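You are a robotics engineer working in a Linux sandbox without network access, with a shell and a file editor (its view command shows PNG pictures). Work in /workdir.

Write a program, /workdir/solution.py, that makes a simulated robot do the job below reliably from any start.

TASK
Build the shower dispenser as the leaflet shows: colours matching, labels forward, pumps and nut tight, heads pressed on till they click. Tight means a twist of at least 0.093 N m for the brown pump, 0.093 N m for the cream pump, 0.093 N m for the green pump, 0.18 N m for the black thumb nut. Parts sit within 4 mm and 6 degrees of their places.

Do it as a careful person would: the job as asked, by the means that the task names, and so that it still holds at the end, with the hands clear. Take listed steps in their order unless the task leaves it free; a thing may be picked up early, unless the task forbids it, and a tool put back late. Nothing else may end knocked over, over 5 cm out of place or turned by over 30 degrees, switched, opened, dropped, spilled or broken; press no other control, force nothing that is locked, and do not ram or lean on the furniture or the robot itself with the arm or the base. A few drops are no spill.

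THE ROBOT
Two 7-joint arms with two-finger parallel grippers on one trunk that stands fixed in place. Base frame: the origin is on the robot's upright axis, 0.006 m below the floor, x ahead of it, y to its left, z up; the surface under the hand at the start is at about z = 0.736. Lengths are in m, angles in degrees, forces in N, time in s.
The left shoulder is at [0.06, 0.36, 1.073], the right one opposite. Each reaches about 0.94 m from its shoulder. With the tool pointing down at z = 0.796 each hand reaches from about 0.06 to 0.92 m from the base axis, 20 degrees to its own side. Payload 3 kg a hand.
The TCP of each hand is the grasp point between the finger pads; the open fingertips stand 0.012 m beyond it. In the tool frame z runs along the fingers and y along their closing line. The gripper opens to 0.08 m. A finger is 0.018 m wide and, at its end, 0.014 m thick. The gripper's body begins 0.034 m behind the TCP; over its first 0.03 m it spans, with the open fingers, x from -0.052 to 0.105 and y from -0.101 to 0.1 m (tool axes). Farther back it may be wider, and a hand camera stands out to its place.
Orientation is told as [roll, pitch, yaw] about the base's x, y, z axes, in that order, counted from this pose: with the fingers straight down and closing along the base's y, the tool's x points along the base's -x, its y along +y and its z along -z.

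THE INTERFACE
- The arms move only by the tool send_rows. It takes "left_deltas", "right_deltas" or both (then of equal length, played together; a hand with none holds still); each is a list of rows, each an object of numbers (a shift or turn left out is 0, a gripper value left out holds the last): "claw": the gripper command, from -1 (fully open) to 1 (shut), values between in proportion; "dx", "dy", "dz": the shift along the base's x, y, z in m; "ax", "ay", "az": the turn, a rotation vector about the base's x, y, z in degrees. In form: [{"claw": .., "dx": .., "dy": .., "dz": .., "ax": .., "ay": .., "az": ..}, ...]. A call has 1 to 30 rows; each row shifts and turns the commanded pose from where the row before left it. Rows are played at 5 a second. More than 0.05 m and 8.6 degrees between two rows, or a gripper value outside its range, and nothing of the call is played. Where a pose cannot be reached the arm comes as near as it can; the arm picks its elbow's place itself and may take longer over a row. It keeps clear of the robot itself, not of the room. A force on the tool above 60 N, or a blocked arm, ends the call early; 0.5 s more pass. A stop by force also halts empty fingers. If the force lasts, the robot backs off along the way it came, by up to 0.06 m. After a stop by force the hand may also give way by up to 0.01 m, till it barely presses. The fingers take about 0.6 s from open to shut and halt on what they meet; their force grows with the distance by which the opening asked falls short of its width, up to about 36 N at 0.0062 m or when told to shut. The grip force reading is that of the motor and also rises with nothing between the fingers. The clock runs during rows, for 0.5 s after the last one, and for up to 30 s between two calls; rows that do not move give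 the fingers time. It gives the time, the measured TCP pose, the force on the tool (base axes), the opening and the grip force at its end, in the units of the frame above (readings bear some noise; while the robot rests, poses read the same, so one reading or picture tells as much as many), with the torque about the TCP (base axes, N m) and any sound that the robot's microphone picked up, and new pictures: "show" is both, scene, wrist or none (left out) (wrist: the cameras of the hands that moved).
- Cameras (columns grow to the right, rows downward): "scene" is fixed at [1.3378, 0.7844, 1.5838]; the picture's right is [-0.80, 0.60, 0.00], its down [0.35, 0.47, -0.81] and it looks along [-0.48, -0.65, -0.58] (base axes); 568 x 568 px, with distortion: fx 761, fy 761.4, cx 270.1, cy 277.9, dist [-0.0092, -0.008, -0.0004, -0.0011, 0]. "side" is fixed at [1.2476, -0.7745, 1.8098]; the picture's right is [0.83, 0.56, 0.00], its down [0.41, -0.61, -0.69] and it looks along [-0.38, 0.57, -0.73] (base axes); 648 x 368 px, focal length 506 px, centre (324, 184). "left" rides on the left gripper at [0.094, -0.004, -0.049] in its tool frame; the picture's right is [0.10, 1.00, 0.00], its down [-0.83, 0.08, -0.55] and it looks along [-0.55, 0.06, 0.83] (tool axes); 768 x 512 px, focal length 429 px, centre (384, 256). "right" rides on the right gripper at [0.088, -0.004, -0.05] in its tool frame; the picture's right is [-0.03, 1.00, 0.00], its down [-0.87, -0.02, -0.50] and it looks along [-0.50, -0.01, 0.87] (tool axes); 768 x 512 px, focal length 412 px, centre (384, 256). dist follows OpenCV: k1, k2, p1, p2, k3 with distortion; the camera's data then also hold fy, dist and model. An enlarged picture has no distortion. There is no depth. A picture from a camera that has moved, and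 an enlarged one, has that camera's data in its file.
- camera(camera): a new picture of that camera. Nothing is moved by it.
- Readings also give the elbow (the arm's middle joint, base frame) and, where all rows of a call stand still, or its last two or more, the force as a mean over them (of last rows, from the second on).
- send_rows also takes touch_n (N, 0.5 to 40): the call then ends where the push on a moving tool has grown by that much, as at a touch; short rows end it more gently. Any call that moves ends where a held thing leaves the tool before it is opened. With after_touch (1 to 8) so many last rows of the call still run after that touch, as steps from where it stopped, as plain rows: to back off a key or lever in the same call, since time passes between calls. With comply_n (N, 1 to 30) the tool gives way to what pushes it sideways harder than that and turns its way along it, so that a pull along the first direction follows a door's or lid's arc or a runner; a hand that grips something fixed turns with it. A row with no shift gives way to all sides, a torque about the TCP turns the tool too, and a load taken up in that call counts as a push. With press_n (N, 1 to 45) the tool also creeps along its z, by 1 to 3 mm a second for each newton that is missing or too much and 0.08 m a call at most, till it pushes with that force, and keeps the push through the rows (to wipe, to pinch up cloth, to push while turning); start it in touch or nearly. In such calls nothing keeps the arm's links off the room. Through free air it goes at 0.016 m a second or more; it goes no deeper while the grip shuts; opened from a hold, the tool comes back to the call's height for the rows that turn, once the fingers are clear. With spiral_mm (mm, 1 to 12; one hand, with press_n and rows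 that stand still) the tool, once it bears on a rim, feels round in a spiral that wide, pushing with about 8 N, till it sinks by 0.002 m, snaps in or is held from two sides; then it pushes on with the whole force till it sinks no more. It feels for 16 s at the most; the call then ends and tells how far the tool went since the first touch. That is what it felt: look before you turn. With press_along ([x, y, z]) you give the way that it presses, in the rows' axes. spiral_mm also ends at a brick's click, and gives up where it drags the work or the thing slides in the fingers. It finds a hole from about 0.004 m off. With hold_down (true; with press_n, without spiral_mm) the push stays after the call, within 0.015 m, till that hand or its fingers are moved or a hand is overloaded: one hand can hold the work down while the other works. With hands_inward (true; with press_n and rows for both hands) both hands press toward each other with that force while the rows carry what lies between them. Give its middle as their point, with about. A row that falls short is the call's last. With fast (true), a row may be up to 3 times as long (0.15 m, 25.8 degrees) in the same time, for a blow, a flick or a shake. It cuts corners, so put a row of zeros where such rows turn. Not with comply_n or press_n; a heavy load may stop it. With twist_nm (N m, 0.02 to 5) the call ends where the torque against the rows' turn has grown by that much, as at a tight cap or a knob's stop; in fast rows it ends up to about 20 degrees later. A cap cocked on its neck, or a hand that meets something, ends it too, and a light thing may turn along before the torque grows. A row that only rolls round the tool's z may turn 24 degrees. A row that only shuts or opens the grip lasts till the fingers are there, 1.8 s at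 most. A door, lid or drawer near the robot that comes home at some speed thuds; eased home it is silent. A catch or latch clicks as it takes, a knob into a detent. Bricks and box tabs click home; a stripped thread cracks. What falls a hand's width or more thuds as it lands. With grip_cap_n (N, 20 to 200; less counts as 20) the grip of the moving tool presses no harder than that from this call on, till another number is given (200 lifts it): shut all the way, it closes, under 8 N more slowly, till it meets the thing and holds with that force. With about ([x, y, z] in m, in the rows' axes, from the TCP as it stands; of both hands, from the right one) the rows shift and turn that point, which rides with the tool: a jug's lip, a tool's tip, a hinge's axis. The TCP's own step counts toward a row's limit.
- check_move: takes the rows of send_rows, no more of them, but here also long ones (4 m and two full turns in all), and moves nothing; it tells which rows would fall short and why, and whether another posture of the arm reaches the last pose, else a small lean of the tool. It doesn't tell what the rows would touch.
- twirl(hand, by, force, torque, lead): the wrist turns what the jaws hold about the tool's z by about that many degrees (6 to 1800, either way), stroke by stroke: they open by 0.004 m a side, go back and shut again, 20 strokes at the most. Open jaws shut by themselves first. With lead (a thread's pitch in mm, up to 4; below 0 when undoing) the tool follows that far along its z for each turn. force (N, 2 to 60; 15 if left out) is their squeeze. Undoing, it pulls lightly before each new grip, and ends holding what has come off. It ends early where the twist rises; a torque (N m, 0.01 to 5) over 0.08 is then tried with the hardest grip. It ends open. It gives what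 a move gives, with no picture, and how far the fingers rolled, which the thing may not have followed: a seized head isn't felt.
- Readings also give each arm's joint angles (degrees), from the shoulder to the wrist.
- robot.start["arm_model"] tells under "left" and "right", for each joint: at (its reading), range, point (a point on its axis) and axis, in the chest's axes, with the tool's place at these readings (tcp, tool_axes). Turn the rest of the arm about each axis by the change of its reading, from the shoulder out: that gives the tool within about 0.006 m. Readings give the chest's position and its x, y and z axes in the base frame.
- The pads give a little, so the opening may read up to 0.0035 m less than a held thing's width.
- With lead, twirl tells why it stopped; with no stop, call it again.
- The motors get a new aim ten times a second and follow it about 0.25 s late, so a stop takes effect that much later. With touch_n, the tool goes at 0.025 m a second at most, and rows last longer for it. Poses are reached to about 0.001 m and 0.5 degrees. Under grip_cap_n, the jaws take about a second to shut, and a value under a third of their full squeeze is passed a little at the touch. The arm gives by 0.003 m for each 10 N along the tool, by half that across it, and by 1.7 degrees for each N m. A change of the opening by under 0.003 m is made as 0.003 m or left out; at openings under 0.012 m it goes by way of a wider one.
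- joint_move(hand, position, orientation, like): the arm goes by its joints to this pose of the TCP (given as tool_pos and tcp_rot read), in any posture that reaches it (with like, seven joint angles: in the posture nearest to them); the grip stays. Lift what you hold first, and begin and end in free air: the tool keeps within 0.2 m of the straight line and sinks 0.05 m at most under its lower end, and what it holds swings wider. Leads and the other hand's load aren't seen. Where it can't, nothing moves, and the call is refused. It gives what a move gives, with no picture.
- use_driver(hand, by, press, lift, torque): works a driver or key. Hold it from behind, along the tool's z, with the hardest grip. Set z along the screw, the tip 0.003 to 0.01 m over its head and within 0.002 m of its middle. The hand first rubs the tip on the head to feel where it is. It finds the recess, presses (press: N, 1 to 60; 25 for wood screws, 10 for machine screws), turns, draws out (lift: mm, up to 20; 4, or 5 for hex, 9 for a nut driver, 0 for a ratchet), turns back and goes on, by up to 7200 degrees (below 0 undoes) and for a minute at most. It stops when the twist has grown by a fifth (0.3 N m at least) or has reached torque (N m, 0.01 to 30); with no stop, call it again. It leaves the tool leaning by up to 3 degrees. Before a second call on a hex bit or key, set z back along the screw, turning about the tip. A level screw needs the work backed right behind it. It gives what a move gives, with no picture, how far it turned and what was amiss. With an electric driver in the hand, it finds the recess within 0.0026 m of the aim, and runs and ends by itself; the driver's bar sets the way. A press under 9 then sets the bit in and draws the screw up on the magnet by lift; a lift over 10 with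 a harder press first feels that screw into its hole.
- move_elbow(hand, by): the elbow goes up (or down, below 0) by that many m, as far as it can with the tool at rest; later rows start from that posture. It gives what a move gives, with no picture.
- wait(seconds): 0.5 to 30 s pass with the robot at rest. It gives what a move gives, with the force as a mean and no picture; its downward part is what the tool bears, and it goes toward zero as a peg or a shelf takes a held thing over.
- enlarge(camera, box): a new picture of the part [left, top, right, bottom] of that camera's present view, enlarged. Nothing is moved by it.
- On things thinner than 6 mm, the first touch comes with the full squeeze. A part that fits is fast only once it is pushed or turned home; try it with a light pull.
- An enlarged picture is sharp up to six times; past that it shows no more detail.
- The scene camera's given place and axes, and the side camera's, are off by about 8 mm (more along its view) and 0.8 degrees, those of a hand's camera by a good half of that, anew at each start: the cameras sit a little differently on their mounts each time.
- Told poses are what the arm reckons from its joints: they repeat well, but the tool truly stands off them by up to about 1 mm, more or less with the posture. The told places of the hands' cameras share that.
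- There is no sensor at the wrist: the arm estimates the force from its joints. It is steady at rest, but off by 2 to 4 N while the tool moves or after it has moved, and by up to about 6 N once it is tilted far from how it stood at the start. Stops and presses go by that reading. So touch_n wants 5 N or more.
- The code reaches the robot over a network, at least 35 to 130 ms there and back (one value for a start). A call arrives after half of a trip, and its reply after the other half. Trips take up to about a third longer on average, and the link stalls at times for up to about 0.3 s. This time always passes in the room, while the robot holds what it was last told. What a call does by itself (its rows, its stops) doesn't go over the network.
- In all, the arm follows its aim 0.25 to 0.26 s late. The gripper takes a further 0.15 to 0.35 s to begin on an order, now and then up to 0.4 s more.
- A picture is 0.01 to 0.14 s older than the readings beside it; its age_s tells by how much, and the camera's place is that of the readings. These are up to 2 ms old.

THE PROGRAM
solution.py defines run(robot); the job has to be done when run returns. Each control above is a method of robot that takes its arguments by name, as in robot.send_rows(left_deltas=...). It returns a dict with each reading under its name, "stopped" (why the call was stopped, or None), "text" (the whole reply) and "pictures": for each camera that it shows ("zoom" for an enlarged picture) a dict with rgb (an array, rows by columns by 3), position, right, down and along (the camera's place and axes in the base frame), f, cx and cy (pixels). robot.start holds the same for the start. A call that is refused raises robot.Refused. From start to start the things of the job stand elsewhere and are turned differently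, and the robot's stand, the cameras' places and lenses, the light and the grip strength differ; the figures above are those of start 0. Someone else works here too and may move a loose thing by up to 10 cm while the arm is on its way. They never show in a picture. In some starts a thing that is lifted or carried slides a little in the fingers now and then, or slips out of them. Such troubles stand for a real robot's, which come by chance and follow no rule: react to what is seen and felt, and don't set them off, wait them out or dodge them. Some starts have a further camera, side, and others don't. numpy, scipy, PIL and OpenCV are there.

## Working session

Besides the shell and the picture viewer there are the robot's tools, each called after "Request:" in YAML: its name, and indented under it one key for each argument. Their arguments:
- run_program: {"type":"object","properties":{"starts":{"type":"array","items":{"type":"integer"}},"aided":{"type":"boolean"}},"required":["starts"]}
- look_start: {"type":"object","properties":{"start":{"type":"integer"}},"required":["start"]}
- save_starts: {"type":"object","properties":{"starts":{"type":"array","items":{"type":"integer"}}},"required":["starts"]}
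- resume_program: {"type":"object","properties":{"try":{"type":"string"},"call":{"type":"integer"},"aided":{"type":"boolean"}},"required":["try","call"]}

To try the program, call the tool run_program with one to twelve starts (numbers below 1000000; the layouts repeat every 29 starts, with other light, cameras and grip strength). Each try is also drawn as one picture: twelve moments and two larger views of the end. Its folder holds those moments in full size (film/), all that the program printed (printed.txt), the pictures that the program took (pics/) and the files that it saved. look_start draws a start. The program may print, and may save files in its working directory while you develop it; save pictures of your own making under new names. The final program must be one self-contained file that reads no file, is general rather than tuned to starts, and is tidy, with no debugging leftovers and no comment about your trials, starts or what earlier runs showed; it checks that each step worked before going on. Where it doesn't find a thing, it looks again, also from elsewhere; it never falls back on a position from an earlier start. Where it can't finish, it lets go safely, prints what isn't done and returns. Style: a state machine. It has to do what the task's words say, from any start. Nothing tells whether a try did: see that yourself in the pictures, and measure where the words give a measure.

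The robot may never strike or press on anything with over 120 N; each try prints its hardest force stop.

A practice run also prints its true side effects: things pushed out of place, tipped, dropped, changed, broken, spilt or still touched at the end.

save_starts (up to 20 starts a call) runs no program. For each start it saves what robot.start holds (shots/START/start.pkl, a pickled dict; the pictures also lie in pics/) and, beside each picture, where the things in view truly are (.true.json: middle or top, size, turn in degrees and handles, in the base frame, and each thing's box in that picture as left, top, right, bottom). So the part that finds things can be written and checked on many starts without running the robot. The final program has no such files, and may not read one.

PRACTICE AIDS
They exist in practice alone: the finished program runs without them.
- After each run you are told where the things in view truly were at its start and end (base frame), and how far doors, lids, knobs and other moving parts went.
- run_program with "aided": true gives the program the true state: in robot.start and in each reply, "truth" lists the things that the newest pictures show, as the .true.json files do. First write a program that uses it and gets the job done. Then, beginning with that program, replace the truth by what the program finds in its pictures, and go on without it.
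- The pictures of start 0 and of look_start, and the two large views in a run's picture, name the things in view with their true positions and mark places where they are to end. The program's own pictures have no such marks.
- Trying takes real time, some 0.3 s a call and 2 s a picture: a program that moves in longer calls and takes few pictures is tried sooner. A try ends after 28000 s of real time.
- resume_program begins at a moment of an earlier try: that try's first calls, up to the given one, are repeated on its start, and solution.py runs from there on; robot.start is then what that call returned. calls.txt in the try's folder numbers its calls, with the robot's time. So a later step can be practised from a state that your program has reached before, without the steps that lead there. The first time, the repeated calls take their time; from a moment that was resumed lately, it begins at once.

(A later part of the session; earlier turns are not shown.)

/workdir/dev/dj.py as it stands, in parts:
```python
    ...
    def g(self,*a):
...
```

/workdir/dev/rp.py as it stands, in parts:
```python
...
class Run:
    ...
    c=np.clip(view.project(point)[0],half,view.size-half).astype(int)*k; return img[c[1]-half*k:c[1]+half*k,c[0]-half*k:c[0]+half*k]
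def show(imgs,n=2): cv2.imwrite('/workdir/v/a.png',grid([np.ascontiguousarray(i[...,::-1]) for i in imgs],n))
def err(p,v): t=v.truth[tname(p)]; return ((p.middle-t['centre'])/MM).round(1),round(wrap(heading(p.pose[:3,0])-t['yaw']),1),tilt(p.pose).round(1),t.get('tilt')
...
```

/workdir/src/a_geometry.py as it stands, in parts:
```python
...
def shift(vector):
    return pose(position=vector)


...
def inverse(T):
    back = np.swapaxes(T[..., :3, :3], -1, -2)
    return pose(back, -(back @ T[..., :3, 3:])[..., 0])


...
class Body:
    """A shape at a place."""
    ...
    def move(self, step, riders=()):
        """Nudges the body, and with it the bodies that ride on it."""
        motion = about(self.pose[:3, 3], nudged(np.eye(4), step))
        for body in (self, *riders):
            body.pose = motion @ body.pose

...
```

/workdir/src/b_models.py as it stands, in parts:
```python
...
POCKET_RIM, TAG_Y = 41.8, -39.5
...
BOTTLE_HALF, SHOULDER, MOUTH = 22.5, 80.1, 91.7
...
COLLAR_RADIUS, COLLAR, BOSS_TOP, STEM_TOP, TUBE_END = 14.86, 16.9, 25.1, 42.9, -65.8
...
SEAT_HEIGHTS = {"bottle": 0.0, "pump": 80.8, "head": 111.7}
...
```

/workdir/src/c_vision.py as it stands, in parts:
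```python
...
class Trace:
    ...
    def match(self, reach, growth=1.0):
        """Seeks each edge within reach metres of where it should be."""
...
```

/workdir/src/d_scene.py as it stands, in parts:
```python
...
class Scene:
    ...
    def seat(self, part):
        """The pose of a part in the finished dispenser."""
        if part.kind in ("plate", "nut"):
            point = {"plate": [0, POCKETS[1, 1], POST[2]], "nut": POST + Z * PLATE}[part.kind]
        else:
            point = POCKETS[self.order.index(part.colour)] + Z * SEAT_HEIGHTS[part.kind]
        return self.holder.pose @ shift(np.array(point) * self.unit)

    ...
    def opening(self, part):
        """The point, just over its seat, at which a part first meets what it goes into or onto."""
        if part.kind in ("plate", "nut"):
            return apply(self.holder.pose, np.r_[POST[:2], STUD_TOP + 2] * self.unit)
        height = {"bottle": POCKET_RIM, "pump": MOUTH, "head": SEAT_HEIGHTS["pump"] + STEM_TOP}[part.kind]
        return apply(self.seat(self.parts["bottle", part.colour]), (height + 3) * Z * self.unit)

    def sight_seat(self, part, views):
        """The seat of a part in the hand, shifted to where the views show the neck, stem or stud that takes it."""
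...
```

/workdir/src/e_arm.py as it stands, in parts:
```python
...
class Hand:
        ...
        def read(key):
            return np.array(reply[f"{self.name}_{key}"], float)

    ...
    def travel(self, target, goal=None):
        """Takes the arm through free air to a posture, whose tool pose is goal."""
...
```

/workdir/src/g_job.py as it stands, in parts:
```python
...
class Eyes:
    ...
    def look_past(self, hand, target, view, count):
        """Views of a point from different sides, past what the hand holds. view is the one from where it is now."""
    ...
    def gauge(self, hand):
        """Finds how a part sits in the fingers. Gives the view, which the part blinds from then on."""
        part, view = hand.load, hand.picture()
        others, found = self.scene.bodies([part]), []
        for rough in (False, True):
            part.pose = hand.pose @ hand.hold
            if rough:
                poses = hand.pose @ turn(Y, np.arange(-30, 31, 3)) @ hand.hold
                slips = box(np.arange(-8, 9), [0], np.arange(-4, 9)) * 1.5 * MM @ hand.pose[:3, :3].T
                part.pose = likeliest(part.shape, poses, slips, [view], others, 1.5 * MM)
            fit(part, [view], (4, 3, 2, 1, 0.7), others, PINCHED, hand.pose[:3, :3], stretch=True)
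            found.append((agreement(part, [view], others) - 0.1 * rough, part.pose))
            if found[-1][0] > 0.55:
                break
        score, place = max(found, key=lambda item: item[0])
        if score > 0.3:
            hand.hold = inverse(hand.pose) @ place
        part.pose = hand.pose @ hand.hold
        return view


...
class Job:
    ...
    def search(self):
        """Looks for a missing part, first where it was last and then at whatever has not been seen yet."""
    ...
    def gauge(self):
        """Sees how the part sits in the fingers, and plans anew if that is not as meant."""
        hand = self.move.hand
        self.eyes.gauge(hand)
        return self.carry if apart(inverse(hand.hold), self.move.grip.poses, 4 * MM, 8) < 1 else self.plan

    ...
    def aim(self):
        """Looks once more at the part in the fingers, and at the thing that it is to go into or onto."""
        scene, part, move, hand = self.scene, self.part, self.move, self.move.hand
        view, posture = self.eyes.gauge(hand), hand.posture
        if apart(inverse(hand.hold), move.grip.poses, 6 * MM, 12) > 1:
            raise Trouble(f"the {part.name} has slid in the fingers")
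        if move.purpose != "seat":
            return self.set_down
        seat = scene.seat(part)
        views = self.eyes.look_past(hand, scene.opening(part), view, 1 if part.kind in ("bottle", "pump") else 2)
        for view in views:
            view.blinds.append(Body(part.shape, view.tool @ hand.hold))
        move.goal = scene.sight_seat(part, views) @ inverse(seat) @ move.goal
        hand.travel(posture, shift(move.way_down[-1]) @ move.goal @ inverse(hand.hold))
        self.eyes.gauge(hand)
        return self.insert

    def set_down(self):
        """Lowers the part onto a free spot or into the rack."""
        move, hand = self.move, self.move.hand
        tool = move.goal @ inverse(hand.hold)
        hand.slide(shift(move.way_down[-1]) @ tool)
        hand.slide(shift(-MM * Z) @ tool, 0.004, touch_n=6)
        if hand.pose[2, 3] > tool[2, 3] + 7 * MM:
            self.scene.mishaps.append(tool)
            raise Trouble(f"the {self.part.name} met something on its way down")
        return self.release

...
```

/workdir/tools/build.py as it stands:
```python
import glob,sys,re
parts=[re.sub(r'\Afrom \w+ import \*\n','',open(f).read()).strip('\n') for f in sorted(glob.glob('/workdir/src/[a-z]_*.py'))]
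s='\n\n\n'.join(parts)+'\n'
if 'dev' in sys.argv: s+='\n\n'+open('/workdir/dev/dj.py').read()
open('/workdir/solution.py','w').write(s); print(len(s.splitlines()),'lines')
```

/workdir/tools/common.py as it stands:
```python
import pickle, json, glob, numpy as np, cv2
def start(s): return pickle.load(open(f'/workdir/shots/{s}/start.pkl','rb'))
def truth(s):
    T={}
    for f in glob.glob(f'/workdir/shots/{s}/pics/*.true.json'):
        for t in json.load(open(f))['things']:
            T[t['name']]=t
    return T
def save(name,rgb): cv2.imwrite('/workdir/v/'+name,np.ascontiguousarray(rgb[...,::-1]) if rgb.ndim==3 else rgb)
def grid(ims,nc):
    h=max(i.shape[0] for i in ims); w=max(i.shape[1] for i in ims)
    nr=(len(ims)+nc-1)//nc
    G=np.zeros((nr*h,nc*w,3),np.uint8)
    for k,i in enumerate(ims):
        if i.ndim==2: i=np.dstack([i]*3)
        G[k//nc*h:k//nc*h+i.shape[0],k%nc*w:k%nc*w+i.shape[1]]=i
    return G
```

View /workdir/v/a.png

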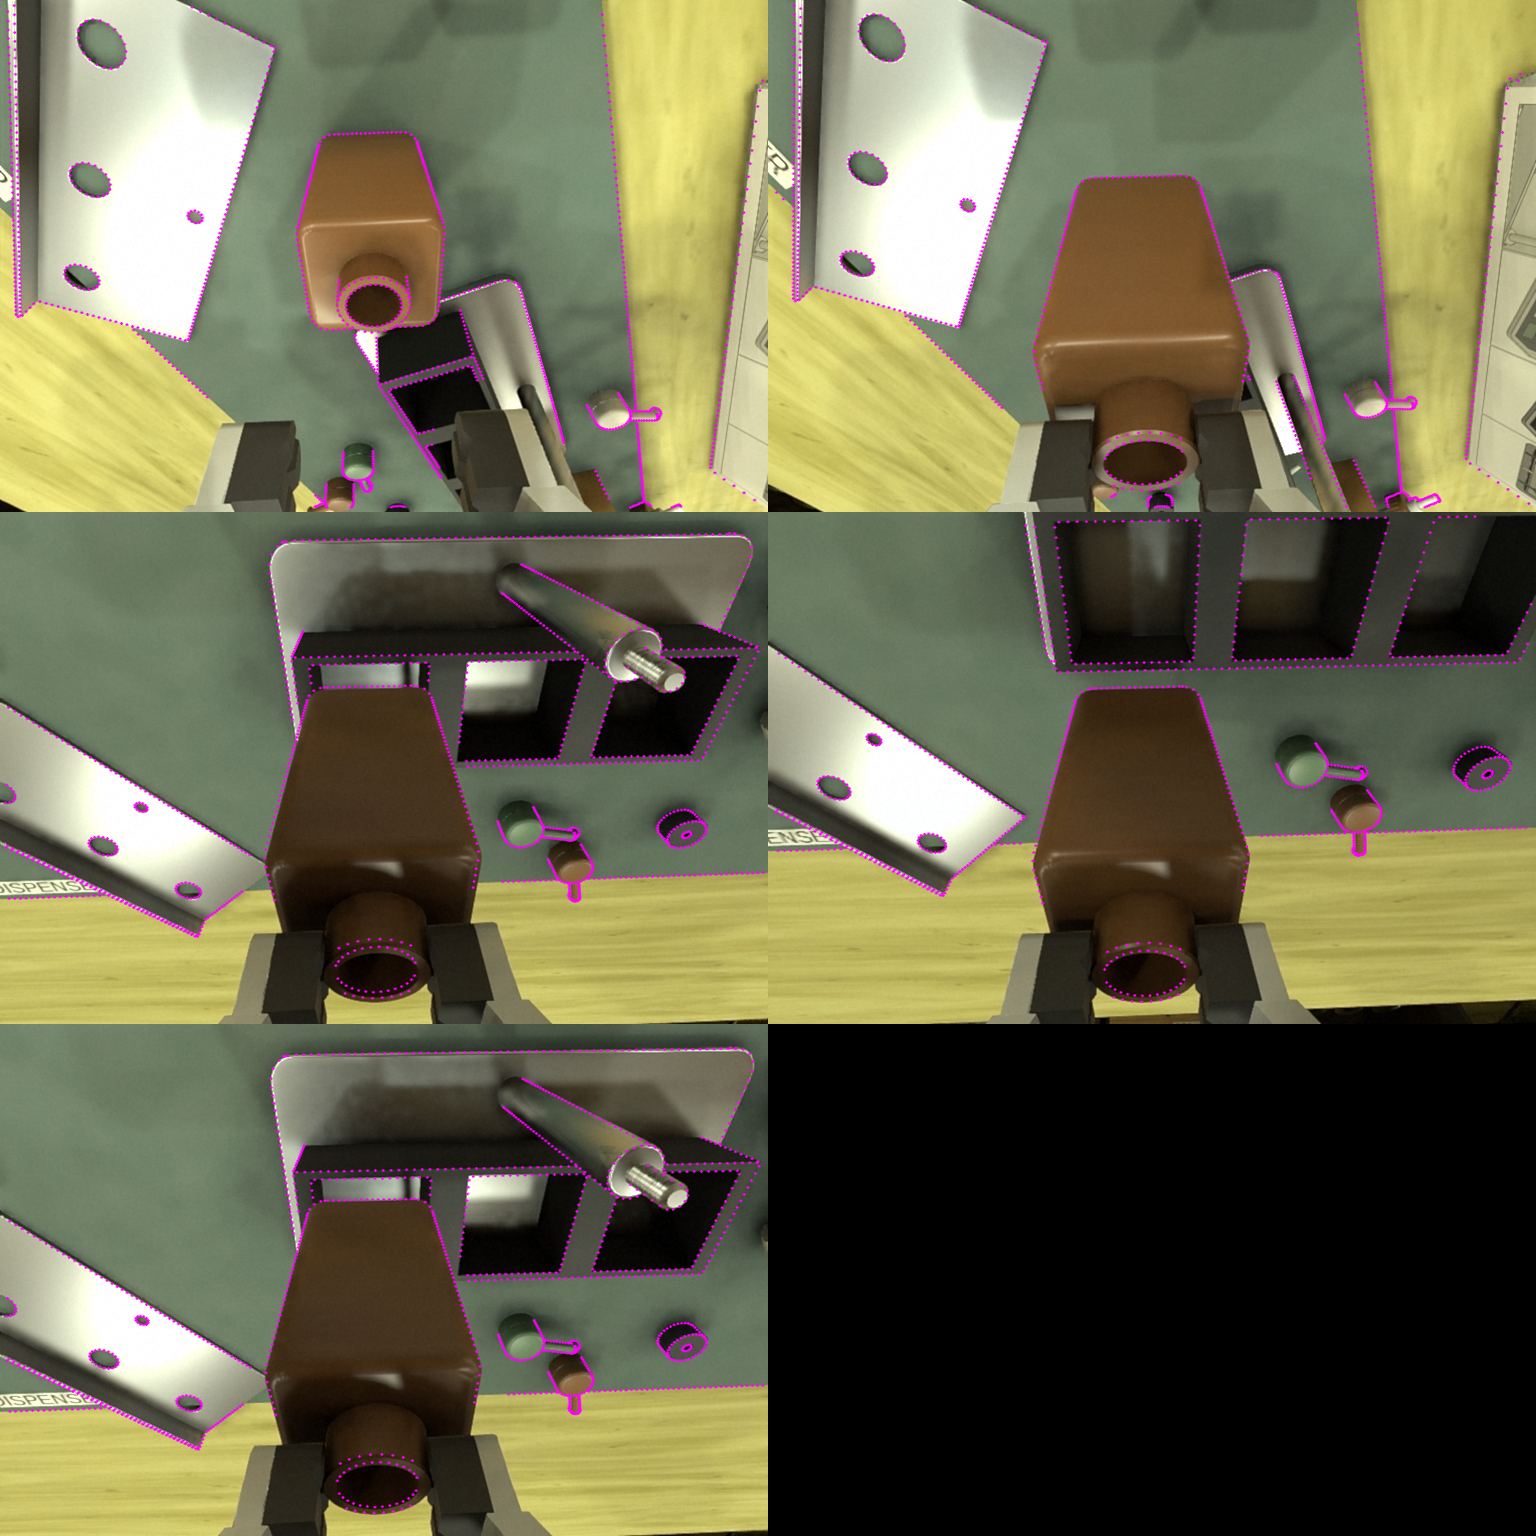

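```bash
cd /workdir; python - <<'E'
s=open('src/g_job.py').read()
a=s.index('        seat = scene.seat(part)\n        views'); b=s.index('    def set_down')
s=s[:a]+'''        seat, views = scene.seat(part), [view]
        if part.kind != "bottle":
            views = self.eyes.look_past(hand, scene.opening(part), view, 1 if part.kind == "pump" else 2)
        for other in views:
            other.blinds.append(Body(part.shape, other.tool @ hand.hold))
        move.goal = scene.sight_seat(part, views) @ inverse(seat) @ move.goal
        if any(other is not view for other in views):
            hand.travel(posture, shift(move.way_down[-1]) @ move.goal @ inverse(hand.hold))
            self.eyes.gauge(hand)
        return self.insert

'''+s[b:]
s=s.replace('Gives the view, which the part blinds from then on.','Gives the view that showed it.')
open('src/g_job.py','w').write(s)
s=open('src/d_scene.py').read()
s=s.replace('''{"bottle": POCKET_RIM, "pump": MOUTH, "head": SEAT_HEIGHTS["pump"] + STEM_TOP}[part.kind]''','''MOUTH if part.kind == "pump" else SEAT_HEIGHTS["pump"] + STEM_TOP''')
s=s.replace('The point, just over its seat, at which a part first meets what it goes into or onto.','A point just over the neck, stem or stud that takes a part.')
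open('src/d_scene.py','w').write(s)
s=open('dev/rp.py').read()
s=s.replace("def show(imgs,n=2): cv2.imwrite('/workdir/v/a.png',grid([np.ascontiguousarray(i[...,::-1]) for i in imgs],n))","def show(imgs,n=2,W=1150):\n    g=grid([np.ascontiguousarray(i[...,::-1]) for i in imgs],n); k=min(1,W/g.shape[1]); cv2.imwrite('/workdir/v/a.png',cv2.resize(g,None,fx=k,fy=k,interpolation=cv2.INTER_AREA))")
open('dev/rp.py','w').write(s)
E
cat > tools/lg.py <<'E'
# compact view of a run's log: lg.py RUN [from [to]] ; -v shows calls
import sys,glob,re
a=[x for x in sys.argv[1:] if x[0]!='-']; L=open(sorted(glob.glob(f'/workdir/runs/*{a[0]}'))[-1]+'/log.txt').read().splitlines()
lo,hi=(int(a[1]) if len(a)>1 else 1),(int(a[2]) if len(a)>2 else 9999); k=0; cur=''; out=[]; q='-q' in sys.argv
for l in L:
    m=re.match(r'\[(\d+)\] (\w+) (.*) t=(\d+)',l)
    if m: k=int(m[1]); cur=f'{k} {m[2][:5]} {m[3][:1]}{m[3].split()[-1][:2] if m[3] else ""}'; st=m[2]; pecks=0; continue
    if not lo<=k<=hi: continue
    if l.startswith('   #'):
        pecks+='touch_n: 6' in l
        if '-v' in sys.argv or re.search('heard|left the tool|60 N|blocked',l) and not(st=='PRESS' and 'click' in l and q): out.append(f'{k} '+re.sub(r'send_ | Tz \S+|\| $','',l.strip())[:170])
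    elif l.startswith('    ='):
        t=re.sub(r' cpu [0-9]$|True |holder err.*?\] \S+' if '-h' not in sys.argv else ' cpu [0-9]$','',l[5:]).strip(); t=re.sub(r'\s+',' ',t)
        if st=='INSERT': t+=f' pecks {pecks}'
        if t and not(q and st not in('PLAN','INSERT','TIGHTEN','PUSH','SEARCH') and 'LOST' not in t): out.append(cur+' '+t)
    else: out.append(f'{k} '+l[:170])
print('\n'.join(out))
E
python tools/build.py dev
```

```text
2351 lines
```

Request:
run_program:
  starts: [0,2]
  aided: true

```text
start 0: the program ran to its end; ended at 426 s after 214 calls; force stops 0; side effects: shower set pump0 is still touched; picture: runs/025_start0/film.png
truly, at the start (base frame, m): brown dispenser bottle middle [0.706, -0.244, 0.791], turned 164.0 degrees; cream dispenser bottle middle [0.661, -0.431, 0.759], turned -171.0 degrees; green dispenser bottle middle [0.763, -0.188, 0.791], turned -144.0 degrees; lock plate middle [0.885, -0.047, 0.753], turned -122.0 degrees; brown pump middle [0.794, 0.072, 0.76], turned -75.0 degrees; cream pump middle [0.581, 0.054, 0.751], turned 37.0 degrees; green pump middle [0.597, 0.198, 0.76], turned -72.0 degrees; black thumb nut middle [0.88, 0.155, 0.744], turned -157.0 degrees; brown pump head middle [0.71, 0.221, 0.754], turned -96.0 degrees; cream pump head middle [0.724, 0.287, 0.754], turned -102.0 degrees; green pump head middle [0.727, 0.145, 0.754], turned 70.0 degrees; shower dispenser leaflet middle [0.452, -0.058, 0.86], turned 96.0 degrees; dispenser holder middle [0.709, -0.029, 0.805], turned 96.0 degrees; dispenser work board middle [0.739, -0.026, 0.775], turned 96.0 degrees
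truly, at the end (base frame, m): brown dispenser bottle middle [0.728, -0.089, 0.798], turned 98.0 degrees; cream dispenser bottle middle [0.72, -0.028, 0.798], turned 96.0 degrees; green dispenser bottle middle [0.713, 0.034, 0.798], turned 97.0 degrees; lock plate middle [0.8, -0.316, 0.753], turned -89.0 degrees; brown pump middle [0.796, 0.069, 0.954], turned -59.0 degrees; cream pump middle [0.581, 0.054, 0.751], turned 37.0 degrees; green pump middle [0.6, 0.195, 0.758], turned -56.0 degrees; black thumb nut middle [0.88, 0.155, 0.744], turned -157.0 degrees; brown pump head middle [0.71, 0.221, 0.754], turned -96.0 degrees; cream pump head middle [0.724, 0.287, 0.754], turned -102.0 degrees; green pump head middle [0.727, 0.145, 0.754], turned 70.0 degrees; dispenser work board middle [0.739, -0.026, 0.775], turned 96.0 degrees; dispenser holder middle [0.709, -0.029, 0.805], turned 96.0 degrees; shower dispenser leaflet middle [0.452, -0.058, 0.86], turned 96.0 degrees
Trouble: it found no way there; nothing moved
Trouble: it found no way there; nothing moved
Trouble: it found no way there; nothing moved
Trouble: it found no way there; nothing moved
STOPPED
END t=426 real 380

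start 2: the program ran to its end; ended at 1133 s after 446 calls; force stops 0; side effects: the hand isn't clear of shower set lock; picture: runs/025_start2/film.png
truly, at the start (base frame, m): brown dispenser bottle middle [0.643, -0.194, 0.787], turned 156.0 degrees; cream dispenser bottle middle [0.537, -0.39, 0.778], turned 115.0 degrees; green dispenser bottle middle [0.562, -0.295, 0.787], turned -111.0 degrees; lock plate middle [0.751, -0.238, 0.747], turned 39.0 degrees; brown pump middle [0.57, 0.27, 0.754], turned -128.0 degrees; cream pump middle [0.676, 0.161, 0.754], turned -33.0 degrees; green pump middle [0.701, 0.243, 0.754], turned -66.0 degrees; black thumb nut middle [0.774, 0.135, 0.746], turned 16.0 degrees; brown pump head middle [0.814, 0.069, 0.748], turned 105.0 degrees; cream pump head middle [0.549, 0.059, 0.748], turned -120.0 degrees; green pump head middle [0.764, 0.038, 0.748], turned 166.0 degrees; shower dispenser leaflet middle [0.379, 0.047, 0.853], turned 87.0 degrees; dispenser holder middle [0.65, -0.001, 0.801], turned 87.0 degrees; dispenser work board middle [0.681, -0.002, 0.77], turned 87.0 degrees; blue pyjama top middle [0.586, -0.557, 0.765], its own corners (two of the hem, then the upper outer ends) [[0.585, -0.477, 0.735], [0.59, -0.55, 0.735], [0.485, -0.601, 0.735], [0.665, -0.505, 0.735]], the middle of its top edge [0.559, -0.64, 0.739], 21% lying open; pyjama basket middle [0.577, -0.553, 0.771], turned 177.0 degrees
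truly, at the end (base frame, m): brown dispenser bottle middle [0.649, -0.059, 0.794], turned 71.0 degrees; cream dispenser bottle middle [0.669, 0.002, 0.794], turned 72.0 degrees; green dispenser bottle middle [0.688, 0.064, 0.794], turned 71.0 degrees; lock plate middle [0.652, 0.009, 0.856], turned 71.0 degrees; brown pump middle [0.649, -0.059, 0.818], turned -175.0 degrees; cream pump middle [0.669, 0.002, 0.818], turned -180.0 degrees; green pump middle [0.688, 0.064, 0.818], turned -15.0 degrees; black thumb nut middle [0.622, 0.018, 0.859], turned 1.0 degrees; brown pump head middle [0.828, 0.069, 0.748], turned 103.0 degrees; cream pump head middle [0.682, -0.002, 0.875], turned 71.0 degrees; green pump head middle [0.778, 0.039, 0.748], turned 164.0 degrees; dispenser holder middle [0.658, 0.007, 0.801], turned 72.0 degrees; dispenser work board middle [0.694, 0.003, 0.77], turned 85.0 degrees; shower dispenser leaflet middle [0.373, 0.049, 0.853], turned 89.0 degrees
Trouble: the brown pump met something on its way down
Trouble: the brown pump met something on its way down
Trouble: the brown pump met something on its way down
Trouble: the fingers did not get the cream head
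STOPPED
END t=1133 real 1264
```

```bash
cd /workdir; python tools/lg.py 025_start0 25 | cut -c1-150| head -50; echo; python tools/lg.py 025_start2 34 | cut -c1-170
```

```text
25 INSPE bbo tilt 0.1/0 err [-0.8 1. 0.2] yaw -0.1 misfit 0.6 0.0 1.3
26 JUDGE bbo DONE
28 INSPE gbo tilt 0.0/0 err [-0.4 1.1 0.2] yaw -0.1
30 PLAN gbo seat right lean 0 w 21.5 cost 0.8 [ 0. 0. 96.]
31 APPRO gbo tilt 0.0/0 err [-0.2 0.7 0.2] yaw -0.5 cpu 0
33 GAUGE gbo tilt 0.4/0 err [0.6 0.8 0.4] yaw 0.7 hold [ 0. -0.8 1.2 0.4 -0.2 -0.1]
35 AIM gbo tilt 0.5/1 err [-1.2 0.2 0.7] yaw 0.2 misfit 1.2 55.7 0.5 mate [-0. 0.] hold [ 0.4 -0.5 1.4 0.4 0.1 0.1]
36 INSER gbo misfit 0.3 0.1 0.2 False pecks 1
38 INSPE gbo tilt 0.6/0 err [-0.3 0.2 0.1] yaw 0.2 misfit 0.9 -0.1 0.8
39 JUDGE gbo DONE
41 INSPE cbo tilt 89.8/90 err [ 0. 0.8 -0.4] yaw -0.0
43 PLAN cbo spot right lean 100 w 44.9 cost 1.6 [-0. -4. 41.]
44 APPRO cbo tilt 89.8/90 err [ 0.2 0.7 -0.4] yaw -0.1 cpu 0
46 GAUGE cbo tilt 90.5/90 err [ 1.2 0.6 -0.8] yaw 1.8 hold [-0.6 -0.2 -1.1 -0.4 0.7 -1.7]
48 AIM cbo tilt 90.2/90 err [ 0.5 0.8 -0.3] yaw 0.2 hold [-0.2 0.3 -0.9 -0.3 0.8 -0. ]
51 INSPE cbo tilt 90.7/90 err [-0.1 0.6 0.5] yaw -0.2
54 PLAN cbo spot right lean 70 w 44.9 cost 2.4 [-0. -4. 61.]
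55 APPRO cbo tilt 90.7/90 err [-0.4 0.7 0.5] yaw -0.2 cpu 0
57 GAUGE cbo tilt 89.8/90 err [-0.1 0.4 0.1] yaw -0.2 hold [ 0.3 0.4 -0.2 0.3 0.8 0. ]
59 AIM cbo tilt 0.2/0 err [-0.1 0.9 -0.7] yaw 0.5 hold [ 0.1 -0.3 -0.3 0.4 0.8 -0.1]
62 INSPE cbo tilt 0.0/0 err [-0.8 1. 0.2] yaw 0.1
65 PLAN cbo seat right lean 0 w 21.5 cost 0.7 [ 0. 0. 96.]
66 APPRO cbo tilt 0.0/0 err [-0.5 0.5 0.2] yaw 0.0 cpu 0
68 GAUGE cbo tilt 0.4/0 err [-0. -0.4 0.3] yaw 0.0 hold [-0.3 -0.2 0.1 0.1 -0.4 0.1]
70 AIM cbo tilt 0.2/0 err [0.2 0.6 0.5] yaw 0.8 misfit 1.2 55.4 0.4 mate [-0. 0.] hold [ 0.6 -0.1 0.6 0.1 -0.2 -0.1]
71 INSER cbo misfit 0.6 0.4 0.2 False pecks 1
73 INSPE cbo tilt 0.3/0 err [-0.3 1.1 0.3] yaw -0.2 misfit 0.8 0.1 0.7
74 JUDGE cbo DONE
76 INSPE bpu tilt 86.4/86 err [-0.9 0.7 0. ] yaw -168.0
78 PLAN bpu rack left lean 90 w 29.6 cost 4.2 [0. 5. 8.]
79 APPRO bpu tilt 86.4/86 err [-0.2 0.2 0. ] yaw -168.7 cpu 0
81 GAUGE bpu tilt 85.9/87 err [ 0.3 0.8 -0.1] yaw -169.8 hold [-0. -0.2 -0.2 -0. 0.5 0.1]
82 Trouble: it found no way there; nothing moved
84 GAUGE bpu tilt 85.9/87 err [-0.5 -0.3 -1. ] yaw -169.8 hold [-0.4 -0.3 -1. -0.1 0.6 0.1]
85 Trouble: it found no way there; nothing moved
87 GAUGE bpu tilt 85.8/87 err [-0.4 -0.5 -0.9] yaw -168.7 hold [-0.5 -0.1 -1.1 -0.1 0.7 0. ]
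88 Trouble: it found no way there; nothing moved
93 INSPE bpu tilt 86.7/87 err [0.1 0.8 0.5] yaw -169.6
96 PLAN bpu rack left lean 90 w 6.3 cost 5.2 [ 1. 3. 37.]
97 APPRO bpu tilt 86.7/87 err [0.1 0.6 0.5] yaw -169.7 cpu 0
99 GAUGE bpu tilt 86.9/87 err [-0.3 0.3 -0.4] yaw -169.8 hold [ 0.1 0. -0.2 0. 0. 0. ]
100 Trouble: it found no way there; nothing moved
101 STOPPED
101 END t=426 real 380

35 AIM cbo tilt 0.2/0 err [0. 0.2 0. ] yaw 0.3 misfit 0.1 52.3 0.2 mate [ 0. -0.] hold [ 0.4 -0.5 0.6 0.4 -0. 0.4]
36 INSER cbo misfit 0.4 0.2 0.2 False pecks 1
38 INSPE cbo tilt 0.1/0 err [1. 0.5 1. ] yaw 0.8 misfit 0.5 0.5 0.3
39 JUDGE cbo DONE
41 INSPE gpu tilt 86.5/86 err [ 0. -0.1 0.4] yaw -170.1
43 PLAN gpu seat left lean 60 w 31.0 cost 2.5 [ 0. 4. 11.]
44 APPRO gpu tilt 86.5/86 err [-0.5 -0.3 0.4] yaw -168.8 cpu 0
46 GAUGE gpu tilt 86.7/87 err [-0.7 0.1 1. ] yaw -169.6 hold [ 0.5 0.1 -0.1 0.1 0.4 -0.2]
48 AIM gpu tilt 0.6/7 err [-0.1 0.1 -0.4] yaw -108.5 misfit 0.6 87.9 0.6 mate [-0.2 -0.5] hold [ 0.6 0.1 0. 0.1 -7. -0.4]
49 INSER gpu misfit 1.3 7.0 0.4 False pecks 11
51 TIGHT gpu misfit 2.0 1.3 0.0 cpu 0
52 INSPE gpu tilt 0.5/0 err [-0.1 1. 0.1] yaw -4.1 misfit 0.6 -0.8 0.5
53 JUDGE gpu DONE
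55 INSPE cpu tilt 86.5/86 err [ 0.2 -0.3 -0.4] yaw -169.1
57 PLAN cpu seat left lean 50 w 31.0 cost 3.0 [ 0. 4. 12.]
58 APPRO cpu tilt 86.5/86 err [-0. -0.8 -0.4] yaw -169.1 cpu 0
60 GAUGE cpu tilt 82.7/87 err [-0.3 0.2 -1.1] yaw -169.8 hold [-0.5 0. -1.4 -0. -3.7 -0.1]
62 AIM cpu tilt 0.2/4 err [ 0.3 1. -0.1] yaw -108.4 misfit 0.9 89.1 0.2 mate [-0.2 0.8] hold [-0.7 0.3 -1.5 -0. -3.8 0.1]
63 INSER cpu misfit 2.2 6.4 0.3 False pecks 2
65 TIGHT cpu misfit 1.1 1.0 0.0 cpu 0
66 INSPE cpu tilt 0.3/0 err [-0.6 1.6 2.7] yaw 175.6 misfit 2.1 1.7 0.3
67 JUDGE cpu DONE
69 INSPE bpu tilt 86.7/86 err [-0.1 0.9 -0.1] yaw -11.6
71 PLAN bpu rack left lean 70 w 13.7 cost 3.0 [ 0. 3. 30.]
72 APPRO bpu tilt 86.7/86 err [ 0.2 0.7 -0.1] yaw -11.0 cpu 0
74 GAUGE bpu tilt 85.3/87 err [ 0.7 0.2 -0.5] yaw -10.9 hold [-0.3 0.8 -0.1 0.3 -1.1 1.6]
76 AIM bpu tilt 3.4/3 err [-0. 1.3 -0.1] yaw -74.5 hold [-0.1 0.8 0.1 0.4 -4.5 2.5]
77 Trouble: the brown pump met something on its way down
79 GAUGE bpu tilt 3.8/3 err [ 0.3 0.4 -0.6] yaw -75.3 hold [-0. 0.8 0.1 0.6 -4.9 2.2]
81 AIM bpu tilt 1.6/1 err [ 0.4 0.6 -0.4] yaw -75.4 hold [ 0.1 0.9 0.3 0.8 -3.3 2.3]
82 Trouble: the brown pump met something on its way down
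84 GAUGE bpu tilt 2.8/2 err [ 1.2 1.7 -0.8] yaw -74.6 hold [ 0.3 -0.1 0.2 1.3 -6.7 0.3]
85 PLAN bpu rack left lean 63 w 14.5 cost 0.6 [-0. -1. 30.]
87 AIM bpu tilt 2.1/2 err [ 1.5 1.2 -0.4] yaw -75.0 hold [-0.2 0.3 -0.1 0.2 2.3 0.1]
88 Trouble: the brown pump met something on its way down
93 INSPE bpu tilt 86.4/87 err [ 0.3 -0.1 -1.2] yaw -9.6
95 INSPE bpu tilt 86.9/87 err [ 0.2 0.5 -0.1] yaw -9.5
98 PLAN bpu seat right lean 100 w 31.0 cost 4.5 [0. 2. 8.]
99 APPRO bpu tilt 86.9/87 err [ 0.5 1. -0.1] yaw -9.1 cpu 0
101 GAUGE bpu tilt 85.7/87 err [0.7 0.7 0.4] yaw -9.0 hold [-0.8 0.1 -0.4 -0. 1.4 -0.1]
103 AIM bpu tilt 0.2/1 err [ 0.2 -0.3 -0.5] yaw -68.1 misfit 0.9 88.8 0.2 mate [ 0.7 -0.1] hold [-0.4 -0. 0.4 -0. 3.3 0.1]
104 INSER bpu misfit 0.6 5.9 0.1 False pecks 1
106 TIGHT bpu misfit 1.3 1.0 0.0 cpu 0
107 INSPE bpu tilt 0.2/0 err [0.7 0.7 0.8] yaw -178.5 misfit 0.3 -0.1 0.2
108 JUDGE bpu DONE
110 INSPE spl tilt 0.0/0 err [1.1 0.1 0.2] yaw -0.0
112 PLAN spl seat right lean 0 w 2.1 cost 0.8 [-31. -22. 18.]
113 APPRO spl tilt 0.0/0 err [0.1 0.5 0.2] yaw 0.3 cpu 0
115 GAUGE spl tilt 0.1/0 err [0. 0.4 0.6] yaw 0.3 hold [-0.6 0.1 -0.4 -0. -0.3 0.1]
117 AIM spl tilt 0.3/0 err [-0.4 0.5 0.9] yaw 0.3 misfit 0.1 42.0 0.3 mate [-0.3 0. ] hold [-0.4 -0.1 0.3 0.2 -0.2 0.1]
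118 INSER spl misfit 0.9 0.7 0.2 False pecks 1
120 INSPE spl tilt 0.9/0 err [-0.2 0.6 1. ] yaw 0.5 misfit 0.4 1.4 0.9
121 JUDGE spl DONE
123 INSPE bnu tilt 0.0/0 err [ 0.1 -0.2 1.1] yaw -51.5
125 PLAN bnu seat left lean 0 w 24.2 cost 1.3 [ 0. 0. 15.]
126 APPRO bnu tilt 0.0/0 err [-1.3 -0.3 1.1] yaw -51.7 cpu 0
128 GAUGE bnu tilt 0.1/0 err [-0.8 -0.1 0.9] yaw -51.6 hold [ 0.5 0.1 0.6 0.1 -0.1 -0. ]
130 AIM bnu tilt 0.6/1 err [-0.9 -1.1 0.4] yaw -65.9 misfit 0.5 31.2 0.6 mate [ 0.2 -0.3] hold [ 0.6 0.4 0.8 -0.1 -0.9 -0. ]
131 INSER bnu misfit 1.5 6.9 0.2 False pecks 6
133 TIGHT bnu misfit 1.4 2.3 0.0 cpu 0
134 INSPE bnu tilt 1.0/0 err [-0.3 0.4 -0.7] yaw -11.6 misfit 0.9 0.4 1.0
135 JUDGE bnu DONE
137 INSPE che tilt 0.0/0 err [ 0. -0.2 1. ] yaw -0.4
139 PLAN che seat left lean 10 w 25.1 cost 1.1 [ 0. -1. 19.]
140 APPRO che tilt 0.0/0 err [-0.9 0.3 1. ] yaw -0.3 cpu 0
142 GAUGE che tilt 0.3/0 err [-0.1 0.1 0.3] yaw 0.9 hold [-0.3 0.3 0.3 -0.2 0.1 -0.3]
144 AIM che tilt 0.3/1 err [ 1.1 -0.4 0.5] yaw 0.9 misfit 1.2 34.3 0.3 mate [-1. 0.3] hold [ 0. 0.5 0.7 -0.7 0.1 -0.6]
145 INSER che misfit 0.5 3.6 0.1 False pecks 1
146 #430 l  {press_n: 32, press_along: [0, 0, -1]} z 0.8856 F [-2.7, 3.3, 31.6] w 23.9 g 41.0  | heard: snap
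146 PRESS che misfit 3.4 1.6 1.1 False
148 INSPE che tilt 0.8/0 err [0.4 0.1 0. ] yaw -0.3 misfit 0.4 2.2 1.0
151 PLAN che seat left lean 0 w 25.1 cost 0.3 [ 0. 0. 14.]
152 APPRO che tilt 0.8/0 err [0.2 0.1 0. ] yaw -0.5 misfit 0.3 2.2 1.2 cpu 0
153 Trouble: the fingers did not get the cream head
154 STOPPED
154 END t=1133 real 1264
```

```bash
cd /workdir; python tools/lg.py 025_start2 145 153 -v | cut -c1-170; python tools/lg.py 025_start2 49 51 -v | grep -v "0.0, 0.0, 3.0\|, 0.0\]" | cut -c1-170;  python tools/lg.py 025_start2 77 77 -v;  python tools/lg.py 025_start2 131 133 -v | grep -v "0.0, 0.0, 3.0" | cut -c1-170
cat > dev/mv.py <<'E'
# when did furniture move?
from rp import *
R=Run(sys.argv[1]); last={}
for sh in R.shots:
    for n,t in sh['truth'].items():
        if any(w in n for w in('holder','board','leaflet','basket')):
            v=np.r_[np.array(t['centre'])*1000,t['yaw']]
            if n in last and np.abs(v-last[n]).max()>1.5: print(sh['k'],R.snaps[sh['k']][0],n.split()[-1],(v-last[n]).round(0),end=' | '); last[n]=v
            last.setdefault(n,v)
print()
E
cd dev; python mv.py 025_start2;  OPENBLAS_NUM_THREADS=1 python rp.py 025_start2 76 148 152
```

```text
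145 #427 l [-0.1, -0.0, 0.0]  z 0.9194 F [1.5, 0.9, -0.9] w 23.9 g 41.3  |
145 #428 l [0.0, 0.0, -40.0] {touch_n: 6} z 0.8871 F [0.5, 1.3, 0.9] w 23.9 g 41.1 STOP row 13: touch |
145 INSER che misfit 0.5 3.6 0.1 False pecks 1
146 #429 l  {press_n: 20, press_along: [0, 0, -1]} z 0.8868 F [-0.8, 3.6, 21.0] w 23.9 g 40.8  |
146 #430 l  {press_n: 32, press_along: [0, 0, -1]} z 0.8856 F [-2.7, 3.3, 31.6] w 23.9 g 41.0  | heard: snap
146 #431 l  {press_n: 45, press_along: [0, 0, -1]} z 0.8850 F [-5.3, 5.1, 45.3] w 23.9 g 40.9  |
146 PRESS che misfit 3.4 1.6 1.1 False
147 #432 l  {w: 33.1} z 0.8852 F [0.7, 0.7, -0.3] w 32.9 g 0.1  |
147 #433 l [8.6, -1.3, 49.2] {touch_n: 15} z 0.9082 F [1.5, 2.4, -0.9] w 32.9 g 0.0  |
148 INSPE che tilt 0.8/0 err [0.4 0.1 0. ] yaw -0.3 misfit 0.4 2.2 1.0
151 PLAN che seat left lean 0 w 25.1 cost 0.3 [ 0. 0. 14.]
152 #440 l  {w: 37.1} z 0.9302 F [-0.6, 0.9, 1.1] w 37.0 g 0.0  |
152 APPRO che tilt 0.8/0 err [0.2 0.1 0. ] yaw -0.5 misfit 0.3 2.2 1.2 cpu 0
153 #442 l [-0.6, -0.5, -50.0] {touch_n: 7} z 0.8811 F [1.7, 1.6, 1.2] w 37.0 g 0.1  |
153 #443 l  {w: 0.0} z 0.8809 F [1.5, 2.1, 1.9] w 24.2 g 41.1  |
153 #444 l [0.0, 0.1, 10.0] {touch_n: 15} z 0.8810 F [2.3, 2.0, 0.9] w 24.2 g 40.8 STOP row 1: touch |
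153 #445 l [-0.0, -0.0, -0.9] {touch_n: 15} z 0.8806 F [2.0, 2.1, 1.0] w 24.2 g 41.1  |
153 #446 l  {w: 37.1} z 0.8806 F [2.0, 2.1, 0.6] w 37.2 g 0.0  |
153 Trouble: the fingers did not get the cream head
49 #131 l [-0.4, 0.5, 1.0]  z 0.9362 F [0.9, 0.1, -0.4] w 30.5 g 40.8  |
49 #132 l [0.0, 0.0, -89.0] {touch_n: 6} z 0.9225 F [0.0, 1.0, 2.0] w 30.5 g 40.9 STOP row 6: touch |
49 #135 l [0.0, 0.0, -78.4] {touch_n: 6} z 0.9225 F [0.3, -1.6, 1.3] w 30.5 g 41.0 STOP row 3: touch |
49 #138 l [0.0, 0.0, -78.4] {touch_n: 6} z 0.9227 F [0.7, -1.4, 0.9] w 30.5 g 41.2 STOP row 3: touch |
49 #141 l [0.0, 0.0, -78.6] {touch_n: 6} z 0.9227 F [0.3, 1.2, 2.2] w 30.5 g 40.8 STOP row 4: touch |
49 #144 l [0.0, 0.0, -78.6] {touch_n: 6} z 0.9227 F [1.0, -0.7, -0.8] w 30.5 g 40.9 STOP row 4: touch |
49 #147 l [0.0, 0.0, -78.6] {touch_n: 6} z 0.9227 F [0.5, 0.9, 1.1] w 30.5 g 40.6 STOP row 3: touch |
49 #150 l [0.0, 0.0, -78.6] {touch_n: 6} z 0.9224 F [2.3, 1.9, 0.7] w 30.5 g 40.9 STOP row 3: touch |
49 #153 l [0.0, 0.0, -78.3] {touch_n: 6} z 0.9213 F [1.9, 1.0, 0.2] w 30.5 g 40.8 STOP row 4: touch |
49 #156 l [0.0, 0.0, -77.2] {touch_n: 6} z 0.9226 F [0.6, 0.4, 1.2] w 30.5 g 41.1 STOP row 3: touch |
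49 #159 l [0.0, 0.0, -78.5] {touch_n: 6} z 0.8540 F [-0.1, 0.3, 2.8] w 30.5 g 41.2 STOP row 27: touch |
49 #162 l [0.0, 0.0, -9.9] {touch_n: 6} z 0.8504 F [0.8, -2.7, 3.8] w 30.5 g 41.1 STOP row 4: touch |
49 INSER gpu misfit 1.3 7.0 0.4 False pecks 11
50 #163 l  {w: 39.0} z 0.8502 F [0.4, -1.1, 1.0] w 38.5 g 0.0  |
50 #164 l [23.2, 36.6, 25.0] {touch_n: 15} z 0.8745 F [0.3, -0.5, -0.2] w 38.5 g 0.1  |
51 #168 l  {w: 43.0} z 0.9020 F [1.7, 1.7, 1.6] w 43.5 g 0.2  |
51 #170 l [-0.5, -0.6, -50.1] {touch_n: 7} z 0.8508 F [1.5, 1.8, 1.0] w 43.5 g 0.0  |
51 #171 l twirl  {by: 1194.7392351679407, force: 20, torque: 0.18, lead: 3.0} z 0.8458 F [1.1, -0.1, -0.3] w 46.3 g 0.1 STOP the twist at the wrist rose to the torque ask
51 #172 l  {w: 43.0} z 0.8458 F [1.2, -0.1, -0.3] w 43.4 g 0.1  |
51 #173 l [0.0, 0.0, 50.0] {touch_n: 15} z 0.8964 F [-0.2, 1.3, -1.6] w 43.4 g 0.1  |
51 TIGHT gpu misfit 2.0 1.3 0.0 cpu 0
77 #237 l [-0.5, -1.8, 0.4]  z 0.9280 F [0.7, 0.2, 1.2] w 12.5 g 41.0  |
77 #238 l [0.0, 0.0, -86.0] {touch_n: 6} z 0.9103 F [1.2, 0.1, 0.6] w 12.5 g 40.2 STOP row 7: touch |
77 Trouble: the brown pump met something on its way down
131 #371 l [0.2, -0.3, -0.1]  z 0.8992 F [1.4, 0.3, -0.8] w 23.1 g 40.4  |
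131 #372 l [0.0, 0.0, -36.0] {touch_n: 6} z 0.8804 F [1.1, 1.3, 0.2] w 23.1 g 41.2 STOP row 9: touch |
131 #374 l [1.0, 0.8, 0.0]  z 0.8829 F [1.9, 1.1, -0.3] w 23.1 g 41.0  |
131 #375 l [0.0, 0.0, -20.5] {touch_n: 6} z 0.8810 F [0.1, 1.5, 0.8] w 23.0 g 40.9 STOP row 3: touch |
131 #377 l [-2.1, -1.6, 0.0]  z 0.8835 F [0.8, 2.2, -1.4] w 23.0 g 40.7  |
131 #378 l [0.0, 0.0, -21.1] {touch_n: 6} z 0.8801 F [1.0, 0.4, 1.4] w 23.0 g 41.0 STOP row 4: touch |
131 #380 l [0.9, 2.1, 0.0]  z 0.8829 F [0.7, 1.0, -1.3] w 23.0 g 40.7  |
131 #381 l [0.0, 0.0, -20.2] {touch_n: 6} z 0.8810 F [1.4, 0.8, 0.7] w 23.0 g 40.9 STOP row 3: touch |
131 #383 l [0.3, -2.6, 0.0]  z 0.8842 F [1.9, 2.7, -0.9] w 23.0 g 40.8  |
131 #384 l [0.0, 0.0, -21.1] {touch_n: 6} z 0.8805 F [0.1, 0.9, 1.4] w 23.0 g 41.0 STOP row 4: touch |
131 #386 l [-1.4, 1.8, 0.0]  z 0.8842 F [2.3, 0.0, 0.7] w 23.0 g 40.6  |
131 #387 l [0.0, 0.0, -20.6] {touch_n: 6} z 0.8741 F [1.9, 0.4, 1.3] w 23.0 g 40.9 STOP row 6: touch |
131 INSER bnu misfit 1.5 6.9 0.2 False pecks 6
132 #388 l  {w: 32.2} z 0.8741 F [1.9, 0.7, 1.0] w 32.1 g 0.0  |
132 #389 l [-0.0, -0.0, 50.0] {touch_n: 15} z 0.9243 F [1.4, 1.3, -1.2] w 32.1 g 0.0  |
133 #391 l  {w: 36.2} z 0.9226 F [1.2, 2.1, -0.3] w 36.0 g 0.0  |
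133 #393 l [1.2, 1.2, -49.9] {touch_n: 7} z 0.8721 F [0.7, 0.5, 3.1] w 36.0 g 0.0  |
133 #394 l twirl  {by: 1800.0, force: 20, torque: 0.33, lead: 1.0} z 0.8696 F [0.9, 0.6, 0.5] w 38.8 g 0.1  | fingers rolled: 1070.0 strokes: 7
133 #395 l twirl  {by: 1800.0, force: 20, torque: 0.33, lead: 1.0} z 0.8683 F [1.2, 0.9, 0.8] w 38.5 g 0.2  | fingers rolled: 900.0 strokes: 6
133 #396 l twirl  {by: 1447.5087342362808, force: 20, torque: 0.33, lead: 1.0} z 0.8676 F [1.7, 1.9, -0.1] w 38.2 g 0.0 STOP the twist at the wrist rose to the torque ask
133 #397 l  {w: 36.2} z 0.8676 F [1.7, 2.0, -0.1] w 35.1 g 0.0  |
133 #398 l [0.0, 0.0, 50.0] {touch_n: 15} z 0.9177 F [1.9, 1.8, -0.8] w 35.1 g 0.1  |
133 TIGHT bnu misfit 1.4 2.3 0.0 cpu 0
66 inspect holder [ -2.   1.   0. -12.] | 72 approach leaflet [-2.  1.  0.  1.] | 74 gauge leaflet [-4.  1.  0.  1.] | 76 aim holder [11.  5.  0. -2.] | 76 aim board [13.  5.  0. -2.] | 134 inspect holder [-2.  1.  0. -1.] | 
```

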